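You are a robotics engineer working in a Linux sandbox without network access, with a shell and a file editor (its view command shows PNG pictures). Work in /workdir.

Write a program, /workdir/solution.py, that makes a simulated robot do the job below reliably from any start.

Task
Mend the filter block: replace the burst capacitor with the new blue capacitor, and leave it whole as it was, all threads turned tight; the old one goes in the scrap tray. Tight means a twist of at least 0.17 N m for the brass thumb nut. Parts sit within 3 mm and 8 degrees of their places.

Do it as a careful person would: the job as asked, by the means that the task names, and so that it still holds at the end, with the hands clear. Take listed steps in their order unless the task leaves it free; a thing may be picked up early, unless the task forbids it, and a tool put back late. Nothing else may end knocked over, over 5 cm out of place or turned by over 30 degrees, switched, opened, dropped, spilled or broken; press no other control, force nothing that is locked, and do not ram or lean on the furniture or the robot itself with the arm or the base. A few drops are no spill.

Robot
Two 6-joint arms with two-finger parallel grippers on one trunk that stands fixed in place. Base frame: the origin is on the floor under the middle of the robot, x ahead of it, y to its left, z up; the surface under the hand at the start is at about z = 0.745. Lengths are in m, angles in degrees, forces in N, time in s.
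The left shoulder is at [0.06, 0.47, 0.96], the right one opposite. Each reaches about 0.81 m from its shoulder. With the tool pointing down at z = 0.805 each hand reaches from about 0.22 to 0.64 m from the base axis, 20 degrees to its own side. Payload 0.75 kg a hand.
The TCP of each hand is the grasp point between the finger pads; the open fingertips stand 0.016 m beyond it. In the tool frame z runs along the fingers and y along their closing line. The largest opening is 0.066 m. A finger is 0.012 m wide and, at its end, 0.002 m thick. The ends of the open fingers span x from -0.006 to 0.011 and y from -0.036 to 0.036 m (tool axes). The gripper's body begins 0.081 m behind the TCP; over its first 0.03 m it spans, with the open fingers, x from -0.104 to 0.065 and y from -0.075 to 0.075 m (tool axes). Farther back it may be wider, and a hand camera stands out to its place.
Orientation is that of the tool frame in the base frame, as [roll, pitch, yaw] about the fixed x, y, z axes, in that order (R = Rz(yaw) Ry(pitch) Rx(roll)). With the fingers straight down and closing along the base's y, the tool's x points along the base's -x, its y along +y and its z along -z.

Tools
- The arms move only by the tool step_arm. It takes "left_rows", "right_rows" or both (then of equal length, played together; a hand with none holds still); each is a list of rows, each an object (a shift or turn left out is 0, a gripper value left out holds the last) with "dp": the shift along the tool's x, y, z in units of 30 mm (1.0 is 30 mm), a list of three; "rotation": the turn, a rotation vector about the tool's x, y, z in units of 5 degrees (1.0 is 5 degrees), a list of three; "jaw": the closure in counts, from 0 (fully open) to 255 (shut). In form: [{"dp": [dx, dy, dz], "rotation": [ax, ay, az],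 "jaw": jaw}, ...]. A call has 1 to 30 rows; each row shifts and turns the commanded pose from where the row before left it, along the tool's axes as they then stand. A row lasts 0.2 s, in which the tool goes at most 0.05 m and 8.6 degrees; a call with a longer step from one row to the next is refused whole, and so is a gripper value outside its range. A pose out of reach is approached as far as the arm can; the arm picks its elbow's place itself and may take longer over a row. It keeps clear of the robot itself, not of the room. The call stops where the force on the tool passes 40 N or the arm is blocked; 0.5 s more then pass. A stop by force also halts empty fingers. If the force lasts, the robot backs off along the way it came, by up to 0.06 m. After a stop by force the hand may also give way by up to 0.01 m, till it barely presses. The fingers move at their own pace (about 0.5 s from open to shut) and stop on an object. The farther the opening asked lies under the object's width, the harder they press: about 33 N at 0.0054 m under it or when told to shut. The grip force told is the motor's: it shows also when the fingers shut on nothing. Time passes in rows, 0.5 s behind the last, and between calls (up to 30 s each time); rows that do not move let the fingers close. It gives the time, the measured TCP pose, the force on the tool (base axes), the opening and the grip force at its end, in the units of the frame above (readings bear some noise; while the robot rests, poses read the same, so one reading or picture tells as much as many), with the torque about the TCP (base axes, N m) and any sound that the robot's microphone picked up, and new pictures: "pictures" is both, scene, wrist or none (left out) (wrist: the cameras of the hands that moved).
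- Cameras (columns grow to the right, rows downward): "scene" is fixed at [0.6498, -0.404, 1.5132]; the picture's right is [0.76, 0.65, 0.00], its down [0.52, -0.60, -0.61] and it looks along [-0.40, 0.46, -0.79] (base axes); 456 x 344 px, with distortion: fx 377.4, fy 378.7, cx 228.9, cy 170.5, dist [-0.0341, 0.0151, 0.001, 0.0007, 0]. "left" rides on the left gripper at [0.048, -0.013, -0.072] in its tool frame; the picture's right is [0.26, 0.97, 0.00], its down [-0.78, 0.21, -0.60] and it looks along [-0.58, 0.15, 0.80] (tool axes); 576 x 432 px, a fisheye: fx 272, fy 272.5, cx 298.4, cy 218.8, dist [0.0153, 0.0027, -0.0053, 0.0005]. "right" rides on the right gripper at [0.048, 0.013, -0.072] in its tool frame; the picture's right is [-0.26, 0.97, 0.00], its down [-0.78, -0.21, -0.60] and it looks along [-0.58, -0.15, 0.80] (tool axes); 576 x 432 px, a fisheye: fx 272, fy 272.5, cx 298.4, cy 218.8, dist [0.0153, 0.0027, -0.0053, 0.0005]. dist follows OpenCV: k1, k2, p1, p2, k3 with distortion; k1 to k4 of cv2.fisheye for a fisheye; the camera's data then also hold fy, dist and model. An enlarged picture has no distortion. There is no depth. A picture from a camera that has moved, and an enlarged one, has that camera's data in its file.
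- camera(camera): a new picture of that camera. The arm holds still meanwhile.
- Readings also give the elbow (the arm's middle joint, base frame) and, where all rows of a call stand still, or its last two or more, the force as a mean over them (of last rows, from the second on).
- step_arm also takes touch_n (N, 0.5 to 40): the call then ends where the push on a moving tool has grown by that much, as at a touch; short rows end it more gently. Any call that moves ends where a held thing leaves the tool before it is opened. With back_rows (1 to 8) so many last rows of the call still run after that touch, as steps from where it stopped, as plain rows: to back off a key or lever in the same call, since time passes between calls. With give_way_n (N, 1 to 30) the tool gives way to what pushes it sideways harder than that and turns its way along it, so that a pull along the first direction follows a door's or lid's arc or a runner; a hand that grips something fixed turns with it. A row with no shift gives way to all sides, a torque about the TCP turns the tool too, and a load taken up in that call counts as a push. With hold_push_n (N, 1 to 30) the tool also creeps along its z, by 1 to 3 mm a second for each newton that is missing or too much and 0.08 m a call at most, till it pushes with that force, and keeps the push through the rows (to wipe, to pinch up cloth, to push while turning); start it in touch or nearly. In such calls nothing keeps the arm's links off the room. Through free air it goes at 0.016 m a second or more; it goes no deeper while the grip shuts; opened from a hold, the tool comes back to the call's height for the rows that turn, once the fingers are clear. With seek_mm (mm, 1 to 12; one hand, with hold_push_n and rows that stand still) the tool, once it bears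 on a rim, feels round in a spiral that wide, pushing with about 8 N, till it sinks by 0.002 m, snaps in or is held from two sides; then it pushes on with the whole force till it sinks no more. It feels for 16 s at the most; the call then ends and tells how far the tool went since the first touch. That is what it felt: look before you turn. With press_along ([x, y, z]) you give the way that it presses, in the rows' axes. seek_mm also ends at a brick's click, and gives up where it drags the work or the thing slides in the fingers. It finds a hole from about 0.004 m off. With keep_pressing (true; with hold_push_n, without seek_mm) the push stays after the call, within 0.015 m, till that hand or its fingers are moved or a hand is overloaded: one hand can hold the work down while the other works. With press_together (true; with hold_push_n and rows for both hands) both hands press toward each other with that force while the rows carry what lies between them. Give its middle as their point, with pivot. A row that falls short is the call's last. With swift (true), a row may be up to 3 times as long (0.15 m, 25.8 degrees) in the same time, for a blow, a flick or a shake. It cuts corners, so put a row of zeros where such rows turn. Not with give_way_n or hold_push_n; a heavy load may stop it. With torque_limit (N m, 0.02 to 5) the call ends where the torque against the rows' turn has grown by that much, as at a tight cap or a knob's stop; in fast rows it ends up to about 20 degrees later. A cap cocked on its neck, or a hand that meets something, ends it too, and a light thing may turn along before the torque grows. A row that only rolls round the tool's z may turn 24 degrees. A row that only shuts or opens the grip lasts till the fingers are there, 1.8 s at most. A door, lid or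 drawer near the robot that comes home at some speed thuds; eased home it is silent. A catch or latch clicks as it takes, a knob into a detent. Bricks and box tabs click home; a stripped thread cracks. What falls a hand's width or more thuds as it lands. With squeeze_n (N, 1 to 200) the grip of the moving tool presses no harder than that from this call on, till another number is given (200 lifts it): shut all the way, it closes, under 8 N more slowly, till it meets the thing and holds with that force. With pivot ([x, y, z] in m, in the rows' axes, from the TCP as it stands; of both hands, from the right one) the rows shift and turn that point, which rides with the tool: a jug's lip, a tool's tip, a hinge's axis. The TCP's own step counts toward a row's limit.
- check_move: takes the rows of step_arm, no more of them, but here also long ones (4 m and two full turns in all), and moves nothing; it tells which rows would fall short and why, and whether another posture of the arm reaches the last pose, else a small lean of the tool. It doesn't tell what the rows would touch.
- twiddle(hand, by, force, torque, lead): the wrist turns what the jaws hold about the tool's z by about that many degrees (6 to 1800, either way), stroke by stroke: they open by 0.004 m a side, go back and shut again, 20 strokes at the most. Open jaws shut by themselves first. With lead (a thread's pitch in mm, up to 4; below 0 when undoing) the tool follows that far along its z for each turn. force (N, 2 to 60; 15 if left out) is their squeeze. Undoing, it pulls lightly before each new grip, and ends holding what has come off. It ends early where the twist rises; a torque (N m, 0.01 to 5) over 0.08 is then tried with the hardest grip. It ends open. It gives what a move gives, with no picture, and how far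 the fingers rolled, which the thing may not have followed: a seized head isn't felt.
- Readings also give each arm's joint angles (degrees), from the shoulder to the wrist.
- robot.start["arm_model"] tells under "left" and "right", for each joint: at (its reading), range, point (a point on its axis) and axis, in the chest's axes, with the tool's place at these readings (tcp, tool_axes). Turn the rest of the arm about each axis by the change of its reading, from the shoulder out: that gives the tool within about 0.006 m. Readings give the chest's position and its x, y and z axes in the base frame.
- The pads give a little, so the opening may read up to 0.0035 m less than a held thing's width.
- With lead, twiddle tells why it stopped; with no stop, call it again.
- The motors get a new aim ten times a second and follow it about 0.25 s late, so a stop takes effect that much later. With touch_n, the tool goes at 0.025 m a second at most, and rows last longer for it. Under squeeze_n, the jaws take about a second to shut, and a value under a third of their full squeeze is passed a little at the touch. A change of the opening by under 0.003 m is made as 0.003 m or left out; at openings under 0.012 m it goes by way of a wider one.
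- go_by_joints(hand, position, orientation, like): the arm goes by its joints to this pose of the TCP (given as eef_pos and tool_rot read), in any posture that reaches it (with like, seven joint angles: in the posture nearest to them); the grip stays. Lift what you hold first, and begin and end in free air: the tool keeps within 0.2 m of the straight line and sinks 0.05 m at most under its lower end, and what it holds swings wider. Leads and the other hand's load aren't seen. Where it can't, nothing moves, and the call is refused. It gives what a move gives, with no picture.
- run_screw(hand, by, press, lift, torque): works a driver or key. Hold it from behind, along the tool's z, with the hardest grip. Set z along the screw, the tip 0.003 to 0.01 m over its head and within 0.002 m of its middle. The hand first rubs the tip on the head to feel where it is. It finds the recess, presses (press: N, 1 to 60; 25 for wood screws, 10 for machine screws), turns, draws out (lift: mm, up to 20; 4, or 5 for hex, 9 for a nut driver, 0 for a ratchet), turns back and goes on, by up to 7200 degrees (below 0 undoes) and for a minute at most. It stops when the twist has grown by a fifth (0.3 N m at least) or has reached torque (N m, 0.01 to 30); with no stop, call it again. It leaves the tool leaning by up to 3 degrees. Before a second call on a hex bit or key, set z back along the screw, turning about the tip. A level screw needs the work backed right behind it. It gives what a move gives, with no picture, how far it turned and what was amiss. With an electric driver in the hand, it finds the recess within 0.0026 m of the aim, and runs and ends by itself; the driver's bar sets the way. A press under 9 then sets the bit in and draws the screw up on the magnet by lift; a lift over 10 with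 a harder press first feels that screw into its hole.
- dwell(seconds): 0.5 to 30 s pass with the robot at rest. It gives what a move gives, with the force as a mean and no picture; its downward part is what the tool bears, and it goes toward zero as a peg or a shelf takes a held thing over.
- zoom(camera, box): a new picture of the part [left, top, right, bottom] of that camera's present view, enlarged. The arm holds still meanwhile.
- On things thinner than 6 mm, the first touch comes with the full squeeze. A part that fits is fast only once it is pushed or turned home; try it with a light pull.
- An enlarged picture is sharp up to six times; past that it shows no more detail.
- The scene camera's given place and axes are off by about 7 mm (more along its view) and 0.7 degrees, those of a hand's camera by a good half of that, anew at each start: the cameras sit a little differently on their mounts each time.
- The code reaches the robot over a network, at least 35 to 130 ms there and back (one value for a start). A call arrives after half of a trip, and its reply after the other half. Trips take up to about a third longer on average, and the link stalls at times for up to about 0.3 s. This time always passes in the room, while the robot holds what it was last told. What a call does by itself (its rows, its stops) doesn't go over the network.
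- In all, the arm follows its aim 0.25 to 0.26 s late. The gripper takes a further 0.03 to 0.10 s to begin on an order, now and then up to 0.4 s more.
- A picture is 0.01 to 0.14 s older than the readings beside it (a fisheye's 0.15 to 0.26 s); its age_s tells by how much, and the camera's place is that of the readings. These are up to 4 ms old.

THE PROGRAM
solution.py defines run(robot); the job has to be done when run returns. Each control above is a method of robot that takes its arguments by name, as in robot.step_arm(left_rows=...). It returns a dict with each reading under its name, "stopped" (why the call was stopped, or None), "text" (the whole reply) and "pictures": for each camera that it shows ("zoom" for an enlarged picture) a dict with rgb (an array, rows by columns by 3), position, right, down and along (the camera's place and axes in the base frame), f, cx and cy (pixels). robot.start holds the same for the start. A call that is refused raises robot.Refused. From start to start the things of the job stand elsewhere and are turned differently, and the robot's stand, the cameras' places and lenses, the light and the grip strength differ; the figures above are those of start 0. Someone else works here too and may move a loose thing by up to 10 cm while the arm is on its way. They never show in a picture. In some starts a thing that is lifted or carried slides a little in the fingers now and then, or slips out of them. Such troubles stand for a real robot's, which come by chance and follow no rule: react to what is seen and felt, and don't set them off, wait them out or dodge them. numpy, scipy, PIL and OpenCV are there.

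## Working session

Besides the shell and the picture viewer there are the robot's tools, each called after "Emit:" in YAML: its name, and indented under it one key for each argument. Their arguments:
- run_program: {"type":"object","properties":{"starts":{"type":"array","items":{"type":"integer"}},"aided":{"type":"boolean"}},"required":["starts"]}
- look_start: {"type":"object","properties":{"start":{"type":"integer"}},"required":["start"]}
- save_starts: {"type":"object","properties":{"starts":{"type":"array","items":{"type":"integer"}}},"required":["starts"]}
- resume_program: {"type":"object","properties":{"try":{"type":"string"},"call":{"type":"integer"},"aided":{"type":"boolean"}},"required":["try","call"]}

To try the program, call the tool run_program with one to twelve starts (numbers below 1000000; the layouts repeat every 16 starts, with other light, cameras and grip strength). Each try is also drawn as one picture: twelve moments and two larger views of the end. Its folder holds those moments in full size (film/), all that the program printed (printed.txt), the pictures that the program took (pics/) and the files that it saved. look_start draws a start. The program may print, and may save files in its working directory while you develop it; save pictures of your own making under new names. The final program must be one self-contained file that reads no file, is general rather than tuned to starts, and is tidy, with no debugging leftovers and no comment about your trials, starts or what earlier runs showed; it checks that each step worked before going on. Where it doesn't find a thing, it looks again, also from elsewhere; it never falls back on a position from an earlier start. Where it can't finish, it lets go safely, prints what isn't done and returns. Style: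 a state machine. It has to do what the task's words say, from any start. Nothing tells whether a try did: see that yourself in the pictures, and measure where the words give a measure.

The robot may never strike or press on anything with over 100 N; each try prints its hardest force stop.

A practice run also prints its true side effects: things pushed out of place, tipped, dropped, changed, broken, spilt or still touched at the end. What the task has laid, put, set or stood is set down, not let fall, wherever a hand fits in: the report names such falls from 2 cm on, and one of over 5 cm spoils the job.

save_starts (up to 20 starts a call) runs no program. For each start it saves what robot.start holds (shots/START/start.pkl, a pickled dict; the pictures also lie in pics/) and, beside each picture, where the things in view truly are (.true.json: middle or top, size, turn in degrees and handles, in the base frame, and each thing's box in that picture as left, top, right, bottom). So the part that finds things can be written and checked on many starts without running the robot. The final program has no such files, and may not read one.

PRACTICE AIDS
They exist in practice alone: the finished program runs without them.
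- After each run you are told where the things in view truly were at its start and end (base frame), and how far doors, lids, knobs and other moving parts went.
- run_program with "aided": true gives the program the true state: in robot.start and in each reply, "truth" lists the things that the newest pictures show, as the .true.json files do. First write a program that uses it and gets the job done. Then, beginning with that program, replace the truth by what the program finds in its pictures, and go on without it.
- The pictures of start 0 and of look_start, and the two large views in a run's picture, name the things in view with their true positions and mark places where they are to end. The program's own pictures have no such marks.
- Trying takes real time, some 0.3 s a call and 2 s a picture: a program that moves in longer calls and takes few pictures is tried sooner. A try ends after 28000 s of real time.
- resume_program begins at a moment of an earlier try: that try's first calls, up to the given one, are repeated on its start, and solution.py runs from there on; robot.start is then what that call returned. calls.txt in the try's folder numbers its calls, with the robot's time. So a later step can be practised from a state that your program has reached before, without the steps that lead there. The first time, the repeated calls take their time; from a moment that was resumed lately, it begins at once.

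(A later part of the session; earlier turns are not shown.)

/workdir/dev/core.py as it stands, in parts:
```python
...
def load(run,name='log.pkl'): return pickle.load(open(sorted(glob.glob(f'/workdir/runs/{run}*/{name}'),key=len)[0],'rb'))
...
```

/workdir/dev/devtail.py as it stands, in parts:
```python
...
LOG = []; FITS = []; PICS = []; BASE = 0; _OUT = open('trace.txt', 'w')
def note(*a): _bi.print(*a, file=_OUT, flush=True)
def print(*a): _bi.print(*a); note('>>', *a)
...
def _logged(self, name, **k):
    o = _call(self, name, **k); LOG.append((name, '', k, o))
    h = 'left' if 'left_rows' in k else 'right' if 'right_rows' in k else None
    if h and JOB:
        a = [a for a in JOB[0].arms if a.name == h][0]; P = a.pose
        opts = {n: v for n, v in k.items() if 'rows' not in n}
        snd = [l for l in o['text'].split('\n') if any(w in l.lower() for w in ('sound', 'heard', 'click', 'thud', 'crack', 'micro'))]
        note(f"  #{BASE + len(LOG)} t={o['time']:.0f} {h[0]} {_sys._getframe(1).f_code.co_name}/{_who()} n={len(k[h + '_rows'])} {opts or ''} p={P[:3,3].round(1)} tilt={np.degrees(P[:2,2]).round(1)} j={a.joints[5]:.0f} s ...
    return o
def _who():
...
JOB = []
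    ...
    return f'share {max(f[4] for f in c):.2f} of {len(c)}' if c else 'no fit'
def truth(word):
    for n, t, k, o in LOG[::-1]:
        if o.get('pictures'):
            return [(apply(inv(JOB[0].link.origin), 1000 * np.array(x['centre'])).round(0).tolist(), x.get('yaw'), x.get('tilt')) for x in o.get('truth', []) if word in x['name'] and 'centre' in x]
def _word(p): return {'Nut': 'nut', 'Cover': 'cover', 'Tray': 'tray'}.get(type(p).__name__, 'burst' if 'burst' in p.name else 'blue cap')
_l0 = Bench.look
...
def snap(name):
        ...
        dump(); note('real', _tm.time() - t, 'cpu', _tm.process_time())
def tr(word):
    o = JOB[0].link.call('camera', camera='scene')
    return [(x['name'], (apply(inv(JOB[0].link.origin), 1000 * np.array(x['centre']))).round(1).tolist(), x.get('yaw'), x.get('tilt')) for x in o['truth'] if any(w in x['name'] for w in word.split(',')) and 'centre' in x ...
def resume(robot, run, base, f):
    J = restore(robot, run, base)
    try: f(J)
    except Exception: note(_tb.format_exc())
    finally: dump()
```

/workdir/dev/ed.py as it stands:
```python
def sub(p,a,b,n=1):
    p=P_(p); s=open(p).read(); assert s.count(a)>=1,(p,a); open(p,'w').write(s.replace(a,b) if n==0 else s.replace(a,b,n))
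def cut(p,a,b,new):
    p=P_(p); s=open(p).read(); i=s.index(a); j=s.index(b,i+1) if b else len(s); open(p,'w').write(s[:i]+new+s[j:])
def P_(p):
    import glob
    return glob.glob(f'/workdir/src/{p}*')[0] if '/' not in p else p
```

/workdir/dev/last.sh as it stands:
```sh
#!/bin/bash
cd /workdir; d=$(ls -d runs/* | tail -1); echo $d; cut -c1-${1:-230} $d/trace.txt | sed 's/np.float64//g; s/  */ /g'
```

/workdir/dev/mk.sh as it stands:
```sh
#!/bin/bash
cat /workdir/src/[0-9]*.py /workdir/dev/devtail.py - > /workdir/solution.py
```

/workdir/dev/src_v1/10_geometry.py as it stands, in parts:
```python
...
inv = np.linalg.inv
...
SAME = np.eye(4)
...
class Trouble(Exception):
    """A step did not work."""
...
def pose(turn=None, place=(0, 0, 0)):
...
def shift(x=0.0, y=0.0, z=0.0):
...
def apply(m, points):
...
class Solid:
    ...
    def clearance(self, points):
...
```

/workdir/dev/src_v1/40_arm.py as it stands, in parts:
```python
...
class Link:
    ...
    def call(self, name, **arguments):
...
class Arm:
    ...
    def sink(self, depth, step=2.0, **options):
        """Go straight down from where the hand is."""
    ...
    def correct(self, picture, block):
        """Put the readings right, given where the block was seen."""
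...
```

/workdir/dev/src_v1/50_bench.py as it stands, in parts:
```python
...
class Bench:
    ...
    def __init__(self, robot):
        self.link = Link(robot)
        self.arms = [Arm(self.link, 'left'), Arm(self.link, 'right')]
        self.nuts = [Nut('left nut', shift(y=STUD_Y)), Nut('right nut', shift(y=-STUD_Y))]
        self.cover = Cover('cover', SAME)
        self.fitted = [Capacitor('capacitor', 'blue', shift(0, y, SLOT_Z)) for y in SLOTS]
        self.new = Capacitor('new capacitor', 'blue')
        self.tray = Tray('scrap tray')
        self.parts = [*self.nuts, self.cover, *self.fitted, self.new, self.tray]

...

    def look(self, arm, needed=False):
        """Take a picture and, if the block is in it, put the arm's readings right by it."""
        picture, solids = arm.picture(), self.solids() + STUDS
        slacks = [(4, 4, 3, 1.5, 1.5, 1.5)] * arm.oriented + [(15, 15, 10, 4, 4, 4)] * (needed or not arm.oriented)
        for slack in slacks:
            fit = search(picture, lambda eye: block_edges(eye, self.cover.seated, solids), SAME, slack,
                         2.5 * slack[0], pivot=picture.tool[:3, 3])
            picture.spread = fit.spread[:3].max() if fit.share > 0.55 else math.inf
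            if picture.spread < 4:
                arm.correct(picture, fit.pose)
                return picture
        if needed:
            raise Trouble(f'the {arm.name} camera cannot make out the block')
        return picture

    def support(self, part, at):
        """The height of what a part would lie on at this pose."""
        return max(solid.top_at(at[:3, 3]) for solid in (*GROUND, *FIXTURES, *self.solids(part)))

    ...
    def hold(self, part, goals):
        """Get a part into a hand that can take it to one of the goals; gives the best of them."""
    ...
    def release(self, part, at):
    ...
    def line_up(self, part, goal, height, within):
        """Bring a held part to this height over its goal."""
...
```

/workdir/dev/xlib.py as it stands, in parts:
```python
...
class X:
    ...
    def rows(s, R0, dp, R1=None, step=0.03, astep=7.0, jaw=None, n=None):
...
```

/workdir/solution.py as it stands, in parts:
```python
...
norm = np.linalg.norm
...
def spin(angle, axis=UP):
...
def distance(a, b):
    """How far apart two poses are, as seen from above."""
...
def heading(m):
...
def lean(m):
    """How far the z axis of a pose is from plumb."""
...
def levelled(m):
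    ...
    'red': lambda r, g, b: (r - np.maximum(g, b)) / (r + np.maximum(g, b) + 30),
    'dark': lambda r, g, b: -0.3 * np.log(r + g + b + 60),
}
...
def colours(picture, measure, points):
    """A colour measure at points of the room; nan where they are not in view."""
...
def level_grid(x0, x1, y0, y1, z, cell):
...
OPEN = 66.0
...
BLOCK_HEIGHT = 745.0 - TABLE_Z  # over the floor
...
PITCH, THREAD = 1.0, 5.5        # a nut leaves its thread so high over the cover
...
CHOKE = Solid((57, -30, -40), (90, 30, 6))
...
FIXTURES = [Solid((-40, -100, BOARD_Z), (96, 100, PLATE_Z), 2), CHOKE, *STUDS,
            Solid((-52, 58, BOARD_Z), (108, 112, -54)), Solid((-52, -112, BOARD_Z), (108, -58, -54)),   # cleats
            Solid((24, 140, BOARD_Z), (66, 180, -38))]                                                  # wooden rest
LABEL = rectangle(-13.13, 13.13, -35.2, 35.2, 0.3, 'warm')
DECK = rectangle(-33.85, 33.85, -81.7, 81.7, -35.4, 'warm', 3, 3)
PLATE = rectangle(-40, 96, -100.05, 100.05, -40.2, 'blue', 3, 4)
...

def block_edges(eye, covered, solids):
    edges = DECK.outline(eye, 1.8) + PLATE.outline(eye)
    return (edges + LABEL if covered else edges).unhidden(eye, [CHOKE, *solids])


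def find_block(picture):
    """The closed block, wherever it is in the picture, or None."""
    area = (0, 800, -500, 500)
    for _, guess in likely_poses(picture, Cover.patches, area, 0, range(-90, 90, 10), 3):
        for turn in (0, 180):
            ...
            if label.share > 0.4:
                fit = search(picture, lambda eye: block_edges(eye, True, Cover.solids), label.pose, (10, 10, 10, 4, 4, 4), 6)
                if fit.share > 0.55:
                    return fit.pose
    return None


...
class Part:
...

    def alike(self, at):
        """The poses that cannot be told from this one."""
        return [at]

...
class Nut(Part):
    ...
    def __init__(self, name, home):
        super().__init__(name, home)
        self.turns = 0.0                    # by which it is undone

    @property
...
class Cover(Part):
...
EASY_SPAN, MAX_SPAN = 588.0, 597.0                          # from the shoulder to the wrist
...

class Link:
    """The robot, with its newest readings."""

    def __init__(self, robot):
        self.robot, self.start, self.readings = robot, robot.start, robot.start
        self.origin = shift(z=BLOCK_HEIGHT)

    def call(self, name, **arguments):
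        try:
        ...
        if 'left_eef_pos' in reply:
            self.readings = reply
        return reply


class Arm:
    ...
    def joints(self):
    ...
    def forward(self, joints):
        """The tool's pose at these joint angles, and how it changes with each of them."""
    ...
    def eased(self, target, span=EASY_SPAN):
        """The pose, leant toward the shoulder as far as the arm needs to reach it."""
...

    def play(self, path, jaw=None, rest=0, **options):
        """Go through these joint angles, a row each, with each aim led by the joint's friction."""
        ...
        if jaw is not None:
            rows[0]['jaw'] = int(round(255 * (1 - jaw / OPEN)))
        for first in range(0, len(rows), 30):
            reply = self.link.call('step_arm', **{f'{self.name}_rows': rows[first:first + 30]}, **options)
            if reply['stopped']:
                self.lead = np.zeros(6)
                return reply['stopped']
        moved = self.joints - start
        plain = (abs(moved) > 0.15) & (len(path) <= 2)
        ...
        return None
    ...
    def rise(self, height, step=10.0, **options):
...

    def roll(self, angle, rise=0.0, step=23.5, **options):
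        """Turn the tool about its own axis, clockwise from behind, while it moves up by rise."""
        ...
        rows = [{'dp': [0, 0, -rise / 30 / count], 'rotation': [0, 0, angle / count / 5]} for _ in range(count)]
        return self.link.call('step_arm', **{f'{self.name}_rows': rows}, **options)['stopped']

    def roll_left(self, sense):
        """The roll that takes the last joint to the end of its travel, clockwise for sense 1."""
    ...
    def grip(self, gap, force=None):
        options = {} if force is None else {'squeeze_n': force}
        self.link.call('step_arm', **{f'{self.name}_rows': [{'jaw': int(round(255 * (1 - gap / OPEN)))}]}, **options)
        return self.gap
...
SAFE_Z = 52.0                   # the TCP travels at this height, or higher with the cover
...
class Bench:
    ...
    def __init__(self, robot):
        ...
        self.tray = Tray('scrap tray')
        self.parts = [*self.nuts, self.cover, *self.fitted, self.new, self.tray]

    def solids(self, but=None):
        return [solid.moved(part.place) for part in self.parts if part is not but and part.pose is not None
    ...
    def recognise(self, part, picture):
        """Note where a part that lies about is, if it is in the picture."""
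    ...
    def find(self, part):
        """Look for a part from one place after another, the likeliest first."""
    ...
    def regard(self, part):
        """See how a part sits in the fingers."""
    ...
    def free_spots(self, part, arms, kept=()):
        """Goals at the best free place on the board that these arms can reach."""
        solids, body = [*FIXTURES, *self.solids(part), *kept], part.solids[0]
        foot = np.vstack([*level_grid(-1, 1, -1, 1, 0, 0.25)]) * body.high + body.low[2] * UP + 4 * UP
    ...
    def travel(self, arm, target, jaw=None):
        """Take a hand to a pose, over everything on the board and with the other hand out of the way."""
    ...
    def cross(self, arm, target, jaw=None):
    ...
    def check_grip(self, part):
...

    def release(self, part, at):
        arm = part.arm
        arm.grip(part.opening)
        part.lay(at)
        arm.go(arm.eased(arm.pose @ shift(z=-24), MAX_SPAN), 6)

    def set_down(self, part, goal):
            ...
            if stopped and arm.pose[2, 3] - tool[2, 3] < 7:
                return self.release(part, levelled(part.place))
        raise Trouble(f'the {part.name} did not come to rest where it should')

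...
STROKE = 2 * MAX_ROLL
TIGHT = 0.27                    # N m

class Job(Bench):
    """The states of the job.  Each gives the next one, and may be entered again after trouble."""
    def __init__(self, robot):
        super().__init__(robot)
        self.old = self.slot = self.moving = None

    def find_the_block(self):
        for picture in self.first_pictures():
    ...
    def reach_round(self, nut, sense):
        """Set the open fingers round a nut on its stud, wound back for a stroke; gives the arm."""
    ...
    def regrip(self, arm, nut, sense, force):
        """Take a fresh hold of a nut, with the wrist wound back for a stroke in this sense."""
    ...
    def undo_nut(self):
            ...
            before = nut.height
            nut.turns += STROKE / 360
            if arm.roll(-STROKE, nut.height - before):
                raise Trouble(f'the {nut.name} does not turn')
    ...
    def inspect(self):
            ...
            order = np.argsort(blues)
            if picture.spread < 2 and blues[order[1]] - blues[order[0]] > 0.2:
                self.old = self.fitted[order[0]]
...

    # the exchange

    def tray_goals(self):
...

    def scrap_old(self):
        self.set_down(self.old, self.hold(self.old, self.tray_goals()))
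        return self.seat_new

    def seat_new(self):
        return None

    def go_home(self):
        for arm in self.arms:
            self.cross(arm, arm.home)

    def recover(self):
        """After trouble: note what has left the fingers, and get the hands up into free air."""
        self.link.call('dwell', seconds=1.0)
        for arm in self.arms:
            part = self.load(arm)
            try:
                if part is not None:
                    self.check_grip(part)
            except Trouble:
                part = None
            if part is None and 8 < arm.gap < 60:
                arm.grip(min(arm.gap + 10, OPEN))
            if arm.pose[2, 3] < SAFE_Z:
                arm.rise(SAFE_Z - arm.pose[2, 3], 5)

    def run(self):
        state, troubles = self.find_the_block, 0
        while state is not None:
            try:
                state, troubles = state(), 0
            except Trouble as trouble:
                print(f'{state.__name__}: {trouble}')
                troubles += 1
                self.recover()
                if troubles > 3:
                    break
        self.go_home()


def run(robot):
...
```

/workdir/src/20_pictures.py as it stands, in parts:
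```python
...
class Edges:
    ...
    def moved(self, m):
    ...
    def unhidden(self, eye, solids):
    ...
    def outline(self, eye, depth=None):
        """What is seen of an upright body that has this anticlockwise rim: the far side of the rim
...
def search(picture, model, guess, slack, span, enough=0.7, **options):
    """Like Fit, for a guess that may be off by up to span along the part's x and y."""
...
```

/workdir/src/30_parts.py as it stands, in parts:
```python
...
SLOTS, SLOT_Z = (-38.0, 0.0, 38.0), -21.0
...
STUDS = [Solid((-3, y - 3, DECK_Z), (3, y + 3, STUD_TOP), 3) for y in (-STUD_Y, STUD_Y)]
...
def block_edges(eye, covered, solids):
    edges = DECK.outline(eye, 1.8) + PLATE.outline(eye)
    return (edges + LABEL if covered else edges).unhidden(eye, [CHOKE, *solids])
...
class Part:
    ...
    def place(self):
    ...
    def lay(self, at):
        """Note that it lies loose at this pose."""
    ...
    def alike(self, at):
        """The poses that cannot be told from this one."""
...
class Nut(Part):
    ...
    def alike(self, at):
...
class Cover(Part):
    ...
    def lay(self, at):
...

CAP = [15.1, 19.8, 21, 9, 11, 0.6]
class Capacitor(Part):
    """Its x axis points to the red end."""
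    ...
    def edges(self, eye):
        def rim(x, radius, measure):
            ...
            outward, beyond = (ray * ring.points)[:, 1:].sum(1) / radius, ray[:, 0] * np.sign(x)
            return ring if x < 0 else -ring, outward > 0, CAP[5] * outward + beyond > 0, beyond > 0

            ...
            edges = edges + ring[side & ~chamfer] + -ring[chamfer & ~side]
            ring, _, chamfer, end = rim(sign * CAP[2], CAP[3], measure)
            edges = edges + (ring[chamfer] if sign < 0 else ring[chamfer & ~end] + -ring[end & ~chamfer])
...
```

View /tmp/m.png

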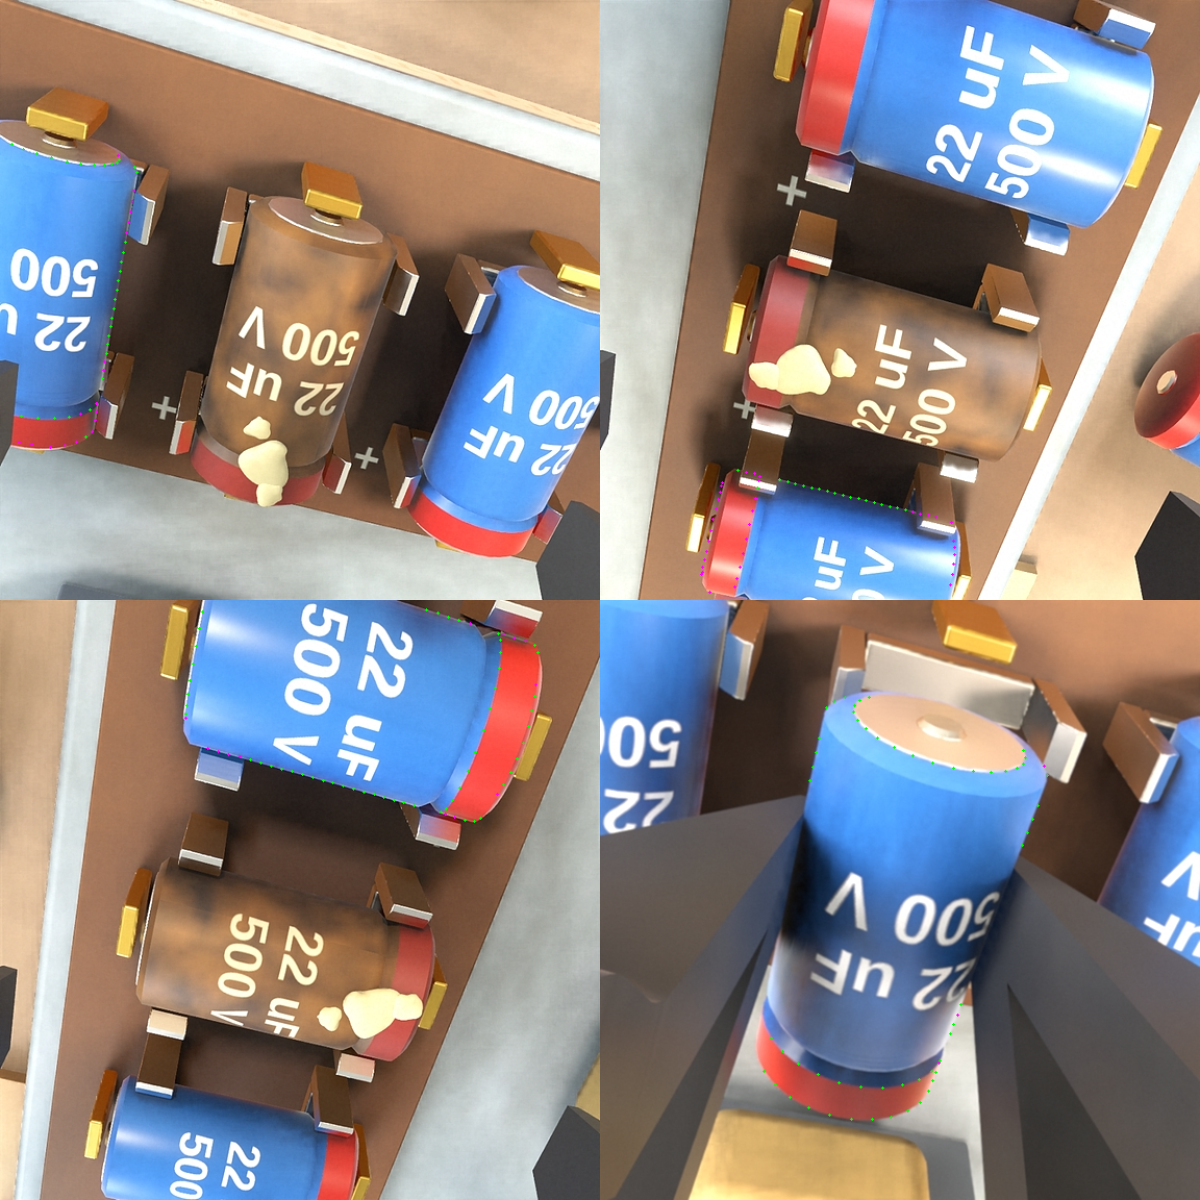

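```bash
cd /workdir; python3 - <<'E'
exec(open('/workdir/dev/ed.py').read())
sub('30','CAP = [15.1, 19.8, 21, 9, 11, 0.6]\n','')
sub('30','CAP[5] * outward','0.4 * outward'); sub('30','CAP[0]','15'); sub('30','CAP[1]','20'); sub('30','CAP[2], CAP[3]','21, 8.4')
sub('30','DECK.outline(eye, 1.8)','DECK.outline(eye, 1.1)')
cut('50','    def look(self','    def support(','''    def landmarks(self, eye, solids):
        """The edges of the block, with those of the capacitors that are known to be in its clips."""
        edges = block_edges(eye, self.cover.seated, solids)
        for part in (*self.fitted, self.new):
            if part.seated and part.colour == 'blue' and not self.cover.seated:
                more = part.edges(apply(inv(part.pose), eye))
                more = more[(abs(more.points[:, 0]) < 13) | (more.points[:, 2] > 6)].moved(part.pose)
                edges = edges + more.unhidden(eye, [s for s in solids if s.clearance(part.pose[:3, 3]) > 0])
        return edges

    def look(self, arm, needed=False):
        """Take a picture and, if the block is in it, put the arm's readings right by it."""
        picture, solids = arm.picture(), self.solids() + STUDS
        slacks = [(4, 4, 3, 0.8, 0.8, 1)] * arm.oriented + [(15, 15, 10, 4, 4, 4)] * (needed or not arm.oriented)
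        for slack in slacks:
            fit = search(picture, lambda eye: self.landmarks(eye, solids), SAME, slack, 2.5 * slack[0],
                         pivot=picture.tool[:3, 3])
            picture.spread = fit.spread[:3].max() if fit.share > 0.55 else math.inf
            if picture.spread < 4:
                arm.correct(picture, fit.pose)
                return picture
        if needed:
            raise Trouble(f'the {arm.name} camera cannot make out the block')
        return picture

''')
sub('50',"Capacitor('capacitor', 'blue', shift(0, y, SLOT_Z))","Capacitor('capacitor', None, shift(0, y, SLOT_Z))")
cut('/workdir/dev/devtail.py','def truth(word):','def _word(','''ORG = [None]
def _rel(o):
    for x in o.get('truth', []):
        if x['name'] == 'filter block' and 'centre' in x: ORG[0] = 1000 * np.array(x['centre']) - [28, 0, -25]
    return JOB[0].link.origin[:3, 3] if ORG[0] is None else ORG[0]
def _list(o, words):
    org = _rel(o)
    return ' '.join(f"<{x['name'][:7]} {(1000 * np.array(x['centre']) - org).round().astype(int).tolist()} {x.get('yaw')} {x.get('tilt')}>" for x in o.get('truth', []) if any(w in x['name'] for w in words.split(',')) and 'centre' in x and not ('blue' in x['name'] and abs(abs(1000 * x['centre'][1] - org[1]) - 38) < 2 and abs(x['centre'][2] - .797) < .0015))
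def truth(word):
    for n, t, k, o in LOG[::-1]:
        if o.get('pictures'): return _list(o, word)
''')
cut('/workdir/dev/devtail.py','def tr(word):','def resume(','''def tr(word): return _list(JOB[0].link.call('camera', camera='scene'), word)
''')
E
dev/mk.sh <<'E'
def exp(J):
    c = J.new
    J.old.lay(J.tray.pose @ shift(z=11))
    goal = J.hold(c, c.alike(J.slot))
    J.line_up(c, goal, 21, 0.8)
    a = c.arm
    snap('lined')
    a.sink(40, 1.5, touch_n=4)
    note('touch', c.place[:3, 3], tr('blue cap'))
    a.picture(apply(SAME, [(-30,-30,-21),(30,30,-21),(-30,30,0),(30,-30,0)]))
    for f in (8, 14, 20):
        o = J.link.call('step_arm', **{a.name + '_rows': [{'dp': [0, 0, 0]}] * 10}, hold_push_n=f)
        note('push', f, c.place[:3, 3], tr('blue cap'))
    a.lead[:] = 0
    J.release(c, J.slot)
    J.look(a)
    note(tr('blue cap'))
def run(robot): resume(robot, '016_start1', 183, exp)
E
```

```text
(no output)
```

Emit:
resume_program:
  try: "016_start1"
  call: 183
  aided: true

```text
start 1: the program ran to its end; ended at 350 s after 35 calls; force stops 0; side effects: none; picture: runs/028_start1/film.png
truly, at the start (base frame, m): grey filter cover middle [0.475, 0.13, 0.8], turned -90.0 degrees; blue capacitor middle [0.514, 0.366, 0.768], turned -54.0 degrees; brass thumb nut middle [0.475, 0.194, 0.823], turned -90.0 degrees; brass thumb nut middle [0.475, 0.066, 0.823], turned -90.0 degrees; scrap tray top [0.498, -0.095, 0.761], turned -90.0 degrees; scrap tray middle [0.498, -0.095, 0.769], turned -90.0 degrees; filter block middle [0.503, 0.13, 0.793], turned -90.0 degrees; filter board middle [0.488, 0.13, 0.761], turned -90.0 degrees; speaker plug middle [0.628, -0.07, 0.752], turned -177.0 degrees; blackened fuse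 middle [0.637, 0.315, 0.779], turned -90.0 degrees; glass fuse middle [0.637, 0.36, 0.779], turned -90.0 degrees; dummy load middle [0.708, 0.01, 0.781], turned -90.0 degrees; spare preamp valve middle [0.685, 0.345, 0.798], turned -90.0 degrees; speaker lead middle [0.674, -0.215, 0.748]; spare rectifier valve middle [0.68, 0.46, 0.815], turned -90.0 degrees; valve rack middle [0.665, 0.4, 0.756], turned -90.0 degrees
truly, at the end (base frame, m): grey filter cover middle [0.429, 0.348, 0.775], turned -90.0 degrees; blue capacitor middle [0.474, 0.167, 0.797], turned -90.0 degrees; blue capacitor middle [0.474, 0.129, 0.797], turned -90.0 degrees; blue capacitor middle [0.474, 0.091, 0.797], turned -90.0 degrees; brass thumb nut middle [0.398, 0.157, 0.762], turned 173.0 degrees; brass thumb nut middle [0.401, 0.107, 0.762], turned 173.0 degrees; burst capacitor middle [0.51, -0.106, 0.783], turned 50.0 degrees; scrap tray top [0.498, -0.095, 0.761], turned -90.0 degrees; filter block middle [0.502, 0.129, 0.793], turned -90.0 degrees; filter board middle [0.488, 0.13, 0.761], turned -90.0 degrees; scrap tray middle [0.498, -0.095, 0.769], turned -90.0 degrees; blackened fuse middle [0.637, 0.315, 0.779], turned -90.0 degrees; dummy load middle [0.708, 0.01, 0.781], turned -90.0 degrees; speaker plug middle [0.628, -0.07, 0.752], turned -177.0 degrees; glass fuse middle [0.637, 0.36, 0.779], turned -90.0 degrees; amplifier plug middle [0.805, 0.122, 0.793], turned -90.0 degrees
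```

```bash
cd /workdir; dev/last.sh 200 | tail -n +5
```

```text
 #187 t=316 l play/cross n=4 p=[ 43. 236.5 10.7] tilt=[0.5 0. ] j=48 sp=473 F=[0.7, 0.9, 0.8] tw=-0.01 gap=31.7 
 look #188 no fit spread inf err [ 9.07 6.96 0.78 -1.23 -0.15 3.09]
 recognise new capacitor True share 0.92 of 1 [ 41.18 239.28 -50.72] yaw 36 lean 0.4 <blue ca [40, 236, -50] -54.0 9>
 #189 t=317 l play/cross n=3 p=[ 41.6 240.1 -16.5] tilt=[0.3 0.6] j=47 sp=469 F=[-1.8, -0.4, 0.6] tw=0.01 gap=31.7 
 look #190 no fit spread inf err [ 9.07 6.96 0.78 -1.23 -0.15 3.09]
 recognise new capacitor True share 0.90 of 1 [ 41.18 239.97 -50.63] yaw 36 lean 0.5 <blue ca [40, 236, -50] -54.0 9>
 #191 t=318 l play/enclose n=3 p=[ 41.8 241.1 -19.6] tilt=[0.2 0.8] j=48 sp=469 F=[-0.7, -0.6, 1.2] tw=-0.03 gap=31.7 
 #192 t=320 l play/enclose n=8 {'touch_n': 8} p=[ 43.8 240.2 -38.5] tilt=[0.7 0.3] j=47 sp=468 F=[1.4, 0.3, 1.8] tw=-0.01 gap=31.7 
 #193 t=322 l play/enclose n=3 p=[ 40.7 241.4 -40.2] tilt=[0.1 0.4] j=47 sp=467 F=[-0.6, 0.1, 0.5] tw=-0.02 gap=31.7 
 #194 t=323 l play/enclose n=3 p=[ 42.6 241. -40.5] tilt=[0.7 0.3] j=47 sp=467 F=[-1.3, 0.0, 0.5] tw=-0.02 gap=31.7 
 #195 t=324 l grip/take n=1 {'squeeze_n': 200} p=[ 42.6 241.6 -40.4] tilt=[0.6 0.4] j=47 sp=467 F=[-1.8, -0.5, 1.9] tw=-0.05 gap=20.5 
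 #196 t=327 l play/lift n=12 p=[ 42.2 241.8 -11.4] tilt=[0.4 0.4] j=47 sp=469 F=[0.2, 0.5, -3.3] tw=0.03 gap=20.5 
 #197 t=328 l play/cross n=4 p=[ 42.6 242. 51.4] tilt=[0.4 0.3] j=47 sp=479 F=[-0.4, 0.2, -1.9] tw=-0.00 gap=20.5 
 #198 t=332 l play/cross n=14 p=[ 1.6 1.3 49.3] tilt=[1.2 0.9] j=38 sp=550 F=[-5.1, 4.8, -0.4] tw=0.05 gap=20.5 
 #199 t=333 l play/cross n=4 p=[ 4.3 -0.7 20.8] tilt=[ 0.4 -0.5] j=37 sp=548 F=[0.1, -1.4, 1.4] tw=0.03 gap=20.5 
 look #200 share 0.96 of 1 spread 0.28 err [ 9.42 3.65 -0.19 0.38 0.22 3.23]
 regard #201 new capacitor True share 0.82 of 1 held [2.66 0.14 8.52] change [ 0.84 0.14 -1.57 0. 1.58 -0.13] place [ 2.03 -3.77 11.3 ] <blue ca [2, -4, 11] -89.0 10>
 #202 t=334 l play/line_up n=3 p=[ 1.2 -0.2 7.2] tilt=[1.3 0.3] j=37 sp=536 F=[5.4, -5.0, -1.3] tw=0.01 gap=20.5 
 #203 t=336 l play/line_up n=3 p=[2.3 0.4 7.6] tilt=[1.7 0.5] j=37 sp=536 F=[2.0, -3.1, -1.7] tw=-0.02 gap=20.5 
 look #204 share 0.90 of 1 spread 0.21 err [ 9.49 3.62 -0.1 0.3 0.4 3.24]
 regard #205 new capacitor True share 0.85 of 1 held [2.66 0.14 8.5 ] change [-0.01 -0.01 -0.02 0. -0.04 0.03] place [-0.07 0.63 -0.86] <blue ca [0, 0, -1] -90.0 11>
== lined at call 205
 #206 t=339 l play/ n=27 {'touch_n': 4} p=[ 2. 0.6 -3.8] tilt=[1.4 0.3] j=37 sp=534 F=[-1.5, 2.3, -0.9] tw=0.00 gap=20.5 stopped in row 11 (left hand): the force on the tool changed by as much as w
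touch [ -0.48 0.82 -12.36] <blue ca [0, 0, -12] -90.0 11>
 #209 t=342 l exp/ n=10 {'hold_push_n': 8} p=[ 3.4 -0.2 -12.5] tilt=[1.5 0.2] j=37 sp=535 F=[-6.4, 6.0, 11.8] tw=0.06 gap=20.5 
push 8 [ 0.93 -0.01 -21.06] <blue ca [1, -1, -21] -90.0 11>
 #211 t=344 l exp/ n=10 {'hold_push_n': 14} p=[ 3.7 -0.3 -12.6] tilt=[1.6 0.2] j=37 sp=535 F=[-7.4, 6.2, 15.9] tw=0.03 gap=20.5 ['heard: snap']
push 14 [ 1.25 -0.11 -21.17] <blue ca [1, -1, -21] -90.0 11>
 #213 t=347 l exp/ n=10 {'hold_push_n': 20} p=[ 4.2 -0.6 -12.5] tilt=[1.7 0.1] j=37 sp=535 F=[-9.9, 8.2, 19.9] tw=-0.01 gap=20.5 
push 20 [ 1.76 -0.42 -21.07] <blue ca [1, 0, -21] -90.0 11>
 #215 t=348 l grip/release n=1 p=[ 5.4 -2. -19.8] tilt=[ 2. -0.2] j=37 sp=534 F=[-4.1, 3.7, 10.2] tw=0.01 gap=31.7 
 #216 t=349 l play/release n=4 p=[ 2.9 -0.3 -9.7] tilt=[1.5 0.2] j=37 sp=535 F=[0.6, -0.5, -1.8] tw=-0.03 gap=31.7 
 look #217 share 0.94 of 1 spread 0.18 err [ 9.37 3.6 -0.5 0.27 0.34 3.2 ]
<blue ca [0, 0, -21] -90.0 11>
```

```bash
cd /workdir; python3 - <<'E'
exec(open('/workdir/dev/core.py').read())
L=load('028')
for i in (206,211):
    o=L[i-184][3]; print([k for k in o if not k.startswith(('left','right'))], o.get('heard')); print([l for l in o['text'].split('\n') if not l.startswith(('left_','right_','chest'))])
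L=load('024')
for l in L:
    if 'seek_mm' in l[2]: print([x for x in l[3]['text'].split('\n') if not x.startswith(('left_','right_','chest'))], l[3]['stopped'])
E
grep -h "heard" runs/0[12]*/trace.txt | sed 's/.* \([a-z_]*\/[a-z_]*\) .*heard/\1/' | sort | uniq -c
```

```text
['stopped', 'text', 'time', 'chest position', 'chest axes', 'stopped in row 11 (left hand)', 'truth', 'pictures'] None
['time: 338.9', "left joints allow a turn about the tool's z of: [210.0, -130.0]", "stopped in row 11 (left hand): the force on the tool changed by as much as was asked; the commanded pose now lies on the row's line, as far along as the tool got"]
['stopped', 'text', 'time', 'chest position', 'chest axes', 'heard', 'truth', 'pictures'] snap
['time: 344.3', "left joints allow a turn about the tool's z of: [210.0, -130.0]", 'heard: snap']
['time: 348.2', "left joints allow a turn about the tool's z of: [210.0, -130.0]", 'the left tool went since the first touch: [-0.0007, 0.0013, -0.0052]', 'stopped in row 2 (left hand): it sank and bears again, or is held from two sides; the commanded pose is now the measured one'] stopped in row 2 (left hand): it sank and bears again, or is held from two sides; the commanded pose is now the measured one
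      1 exp/: snap']
      2 play/lift: pop']
```

```bash
cd /workdir; python3 - <<'E'
exec(open('/workdir/dev/ed.py').read())
# ---- pictures / parts
sub('20',"    'dark': lambda","    'dull': lambda r, g, b: (np.maximum(g, b) - r) / (r + np.maximum(g, b) + 30),\n    'dark': lambda")
cut('30','def block_edges(','def find_block(','''def block_edges(eye, solids, cover=None):
    """The edges by which the block is known, with the label if the cover's pose is given."""
    edges = DECK.outline(eye, 1.1) + PLATE.outline(eye)
    return (edges if cover is None else edges + LABEL.moved(cover)).unhidden(eye, [CHOKE, *solids])


''')
sub('30','block_edges(eye, True, Cover.solids)','block_edges(eye, Cover.solids, SAME)')
sub('30','''    def alike(self, at):
        """The poses that cannot''','''    def seat(self, at):
        """Note that it is part of the block again."""
        self.pose, self.arm, self.seated = at, None, True

    def alike(self, at):
        """The poses that cannot''')
sub('30',"        self.turns = 0.0                    # by which it is undone\n","        self.turns, self.tight = 0.0, True  # by how many turns it is undone\n")
# ---- arm
sub('40',"        self.origin = shift(z=BLOCK_HEIGHT)\n","        self.origin = shift(z=BLOCK_HEIGHT)\n        self.heard = ''\n")
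sub('40',"            self.readings = reply\n","            self.readings = reply\n        self.heard += str(reply.get('heard', ''))\n")
sub('40','''    def roll(self, angle''','''    def press(self, force, seek=None):
        """Push down with a force and ease off again, after feeling round for a hole if seek is given."""
        still, down = [{'dp': [0, 0, 0]}], list(-self.pose[2, :3])
        if seek is None:
            for push in (force, 1):
                self.step(still * 10, hold_push_n=push, press_along=down)
        else:
            self.step(still * 2, hold_push_n=force, press_along=down, seek_mm=seek)
        self.lead = np.zeros(6)

    def roll(self, angle''')
sub('40','''    def play(self, path''','''    def step(self, rows, **options):
        """Play rows; gives the reason if they were stopped."""
        return self.link.call('step_arm', **{f'{self.name}_rows': rows}, **options)['stopped']

    def play(self, path''')
sub('40','''            reply = self.link.call('step_arm', **{f'{self.name}_rows': rows[first:first + 30]}, **options)
            if reply['stopped']:
                self.lead = np.zeros(6)
                return reply['stopped']
''','''            stopped = self.step(rows[first:first + 30], **options)
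            if stopped:
                self.lead = np.zeros(6)
                return stopped
''')
sub('40',"        return self.link.call('step_arm', **{f'{self.name}_rows': rows}, **options)['stopped']\n\n    def roll_left","        return self.step(rows, **options)\n\n    def roll_left")
sub('40',"self.link.call('step_arm', **{f'{self.name}_rows': [{'jaw': int(round(255 * (1 - gap / OPEN)))}]}, **options)","self.step([{'jaw': closure(gap)}], **options)")
sub('40',"rows[0]['jaw'] = int(round(255 * (1 - jaw / OPEN)))","rows[0]['jaw'] = closure(jaw)")
sub('40','class Link:','''def closure(gap):
    return int(round(255 * (1 - gap / OPEN)))


class Link:''')
# ---- bench
sub('50',"edges = block_edges(eye, self.cover.seated, solids)","edges = block_edges(eye, solids, self.cover.pose if self.cover.seated else None)")
sub('50'," and part.colour == 'blue' and not self.cover.seated:"," and part.colour == 'blue':")
sub('50',"        self.parts = [*self.nuts, self.cover, *self.fitted, self.new, self.tray]\n","        self.parts = [*self.nuts, self.cover, *self.fitted, self.new, self.tray]\n        self.bad_spots = []\n")
sub('50',"[*FIXTURES, *self.solids(part), *kept], part","[*FIXTURES, *self.solids(part), *self.bad_spots, *kept], part")
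sub('50','''    def release(self, part, at):
        arm = part.arm
        arm.grip(part.opening)
        part.lay(at)
''','''    def release(self, part):
        arm = part.arm
        arm.grip(part.opening)
        part.lay(levelled(part.place))
''')
sub('50','''                return self.release(part, levelled(part.place))
''','''                return self.release(part)
        self.bad_spots += [solid.moved(goal) for solid in part.solids]
''')
s=open(P_('50')).read().rstrip('\n')+'''

    def insert(self, part, goals, height, catch, seek):
        """Lower a part from this height over one of the goals till it is past what it may catch on,
        catch above the goal, feeling for the way where it does.  Gives that goal."""
        goal = self.hold(part, goals)
        arm = part.arm
        for _ in range(3):
            self.line_up(part, goal, height, 0.8)
            arm.sink(height + 16, 1.5, touch_n=4)
            if part.place[2, 3] - goal[2, 3] > catch:
                arm.press(6, seek)
            self.check_grip(part)
            if self.regard(part) and part.place[2, 3] - goal[2, 3] <= catch:
                return goal
            arm.rise(goal[2, 3] + height + 4 - part.place[2, 3], 4)
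        raise Trouble(f'the {part.name} does not go into its place')
'''
open(P_('50'),'w').write(s)
# ---- job
sub('60',"TIGHT = 0.27                    # N m","TIGHT = 0.26                    # N m, with a margin over the 0.17 that is asked for")
sub('60',"        self.old = self.slot = self.moving = None\n","        self.old = self.slot = self.moving = None\n        self.scrapped = False\n")
sub('60',"            nut.turns += STROKE / 360\n","            nut.turns, nut.tight = nut.turns + STROKE / 360, False\n")
cut('60',"            if picture.spread < 2 and blues","    # the exchange",'''            forward = [reds[k][1] - reds[k][0] for k in order[1:]]
            if picture.spread < 2 and blues[order[1]] - blues[order[0]] > 0.2 and forward[0] * forward[1] > 0.04:
                for part in self.fitted:
                    part.colour, part.pose = 'blue', part.home @ spin(180 * (forward[0] < 0))
                self.old = self.fitted[order[0]]
                self.old.name, self.old.colour, self.slot = 'burst capacitor', 'dark', self.old.pose
                return self.scrap_old
        raise Trouble('no burst capacitor can be made out')

''')
cut('60',"    def scrap_old(self):",None,'''    def scrap_old(self):
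        old = self.old
        for _ in range(4):
            goal, expected = self.hold(old, self.tray_goals()), self.tray.pose
            arm = old.arm
            self.travel(arm, arm.eased(shift(z=70) @ goal @ inv(old.held), MAX_SPAN))
            if not self.recognise(self.tray, self.look(arm)):
                self.find(self.tray)
            elif distance(self.tray.pose, expected) < 15:
                break
        self.set_down(old, self.hold(old, self.tray_goals()))
        arm.rise(30)
        floor = apply(self.tray.pose, level_grid(-38, 38, -48, 48, 11, 2))
        red = colours(self.look(arm), 'red', floor)
        if (red < np.nanpercentile(red, 70) - 0.15).sum() < 60:
            raise Trouble('the burst capacitor is not seen in the tray')
        self.scrapped = True
        return self.seat_new

    def seat_new(self):
        new = self.new
        self.link.heard = ''
        goal = self.insert(new, new.alike(self.slot), 21, 11, 3)
        for force in (15, 24):
            new.arm.press(force)
            if 'snap' in self.link.heard and new.place[2, 3] < goal[2, 3] + 3:
                self.release(new)
                new.seat(self.slot)
                return self.seat_cover
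        raise Trouble('the new capacitor does not snap into its clips')

    # closing the block

    def seat_cover(self):
        cover = self.cover
        self.insert(cover, [cover.home], 24, 3, 5)
        arm = cover.arm
        arm.press(4)
        self.release(cover)
        self.travel(arm, arm.eased(shift(z=35) @ arm.pose))
        if not self.recognise(cover, self.look(arm, True)) or norm(cover.pose[:3, 3]) > 3 or lean(cover.pose) > 3:
            raise Trouble('the cover does not sit on the block')
        cover.seat(shift(*cover.pose[:2, 3]) @ spin(heading(cover.pose)))
        return self.seat_nut

    def seat_nut(self):
        nut = self.moving = next(nut for nut in self.nuts if not nut.seated)
        self.insert(nut, nut.alike(nut.home @ shift(z=THREAD)), 13, 2.5, 3)
        self.release(nut)
        nut.seat(nut.home)
        nut.turns = THREAD / PITCH
        return self.tighten_nut

    def tighten_nut(self):
        """Run the nut down with a light grip that slips when it bears, then turn it tight with a hard one."""
        nut = self.moving
        arm = self.reach_round(nut, 1)
        while nut.turns > -5:
            self.regrip(arm, nut, 1, 15)
            start, drop = arm.joints[5], min(nut.height, PITCH * STROKE / 360)
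            bears = arm.roll(STROKE, -drop, torque_limit=0.1)
            nut.turns -= abs(arm.joints[5] - start) / 360
            if bears or nut.turns < -2:
                self.regrip(arm, nut, 1, 200)
                nut.tight = bool(arm.roll(90, 0, 3, torque_limit=TIGHT))
                if nut.tight:
                    arm.grip(nut.opening)
                    arm.rise(30)
                    return None if all(nut.seated for nut in self.nuts) else self.seat_nut
        raise Trouble(f'the {nut.name} does not get tight')

    # trouble and the end

    def go_home(self):
        for arm in self.arms:
            self.cross(arm, arm.home)

    def recover(self):
        """After trouble: note what has left the fingers, and get the hands up into free air."""
        self.link.call('dwell', seconds=1.0)
        for arm in self.arms:
            part = self.load(arm)
            try:
                if part is not None:
                    self.check_grip(part)
            except Trouble:
                part = None
            if part is None and 8 < arm.gap < 60:
                arm.grip(min(arm.gap + 10, OPEN))
            if arm.pose[2, 3] < SAFE_Z:
                arm.rise(SAFE_Z - arm.pose[2, 3], 5)

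    def run(self):
        state, troubles = self.find_the_block, 0
        while state is not None:
            try:
                state, troubles = state(), 0
            except Trouble as trouble:
                print(f'{state.__name__}: {trouble}')
                troubles += 1
                self.recover()
                if troubles > 3:
                    break
        self.go_home()


def run(robot):
    Job(robot).run()
''')
sub('20',"    'dull': lambda r, g, b: (np.maximum(g, b) - r) / (r + np.maximum(g, b) + 30),\n","")
sub('/workdir/dev/devtail.py',"{_sys._getframe(1).f_code.co_name}/{_who()}","{_sys._getframe(2).f_code.co_name}/{_who()}")
sub('/workdir/dev/devtail.py',"[:150]} {snd or ''}","[-60:] if 'hold' in str(opts) else str(o['stopped'] or '')[:17]} {o.get('heard', '')}")
sub('/workdir/dev/devtail.py',"{opts or ''} p=","{' '.join(f'{n[:5]}={v}' for n, v in opts.items() if n != 'press_along')} p=")
E
dev/mk.sh </dev/null; python3 -c "import ast;ast.parse(open('solution.py').read())"
```

```text
(no output)
```

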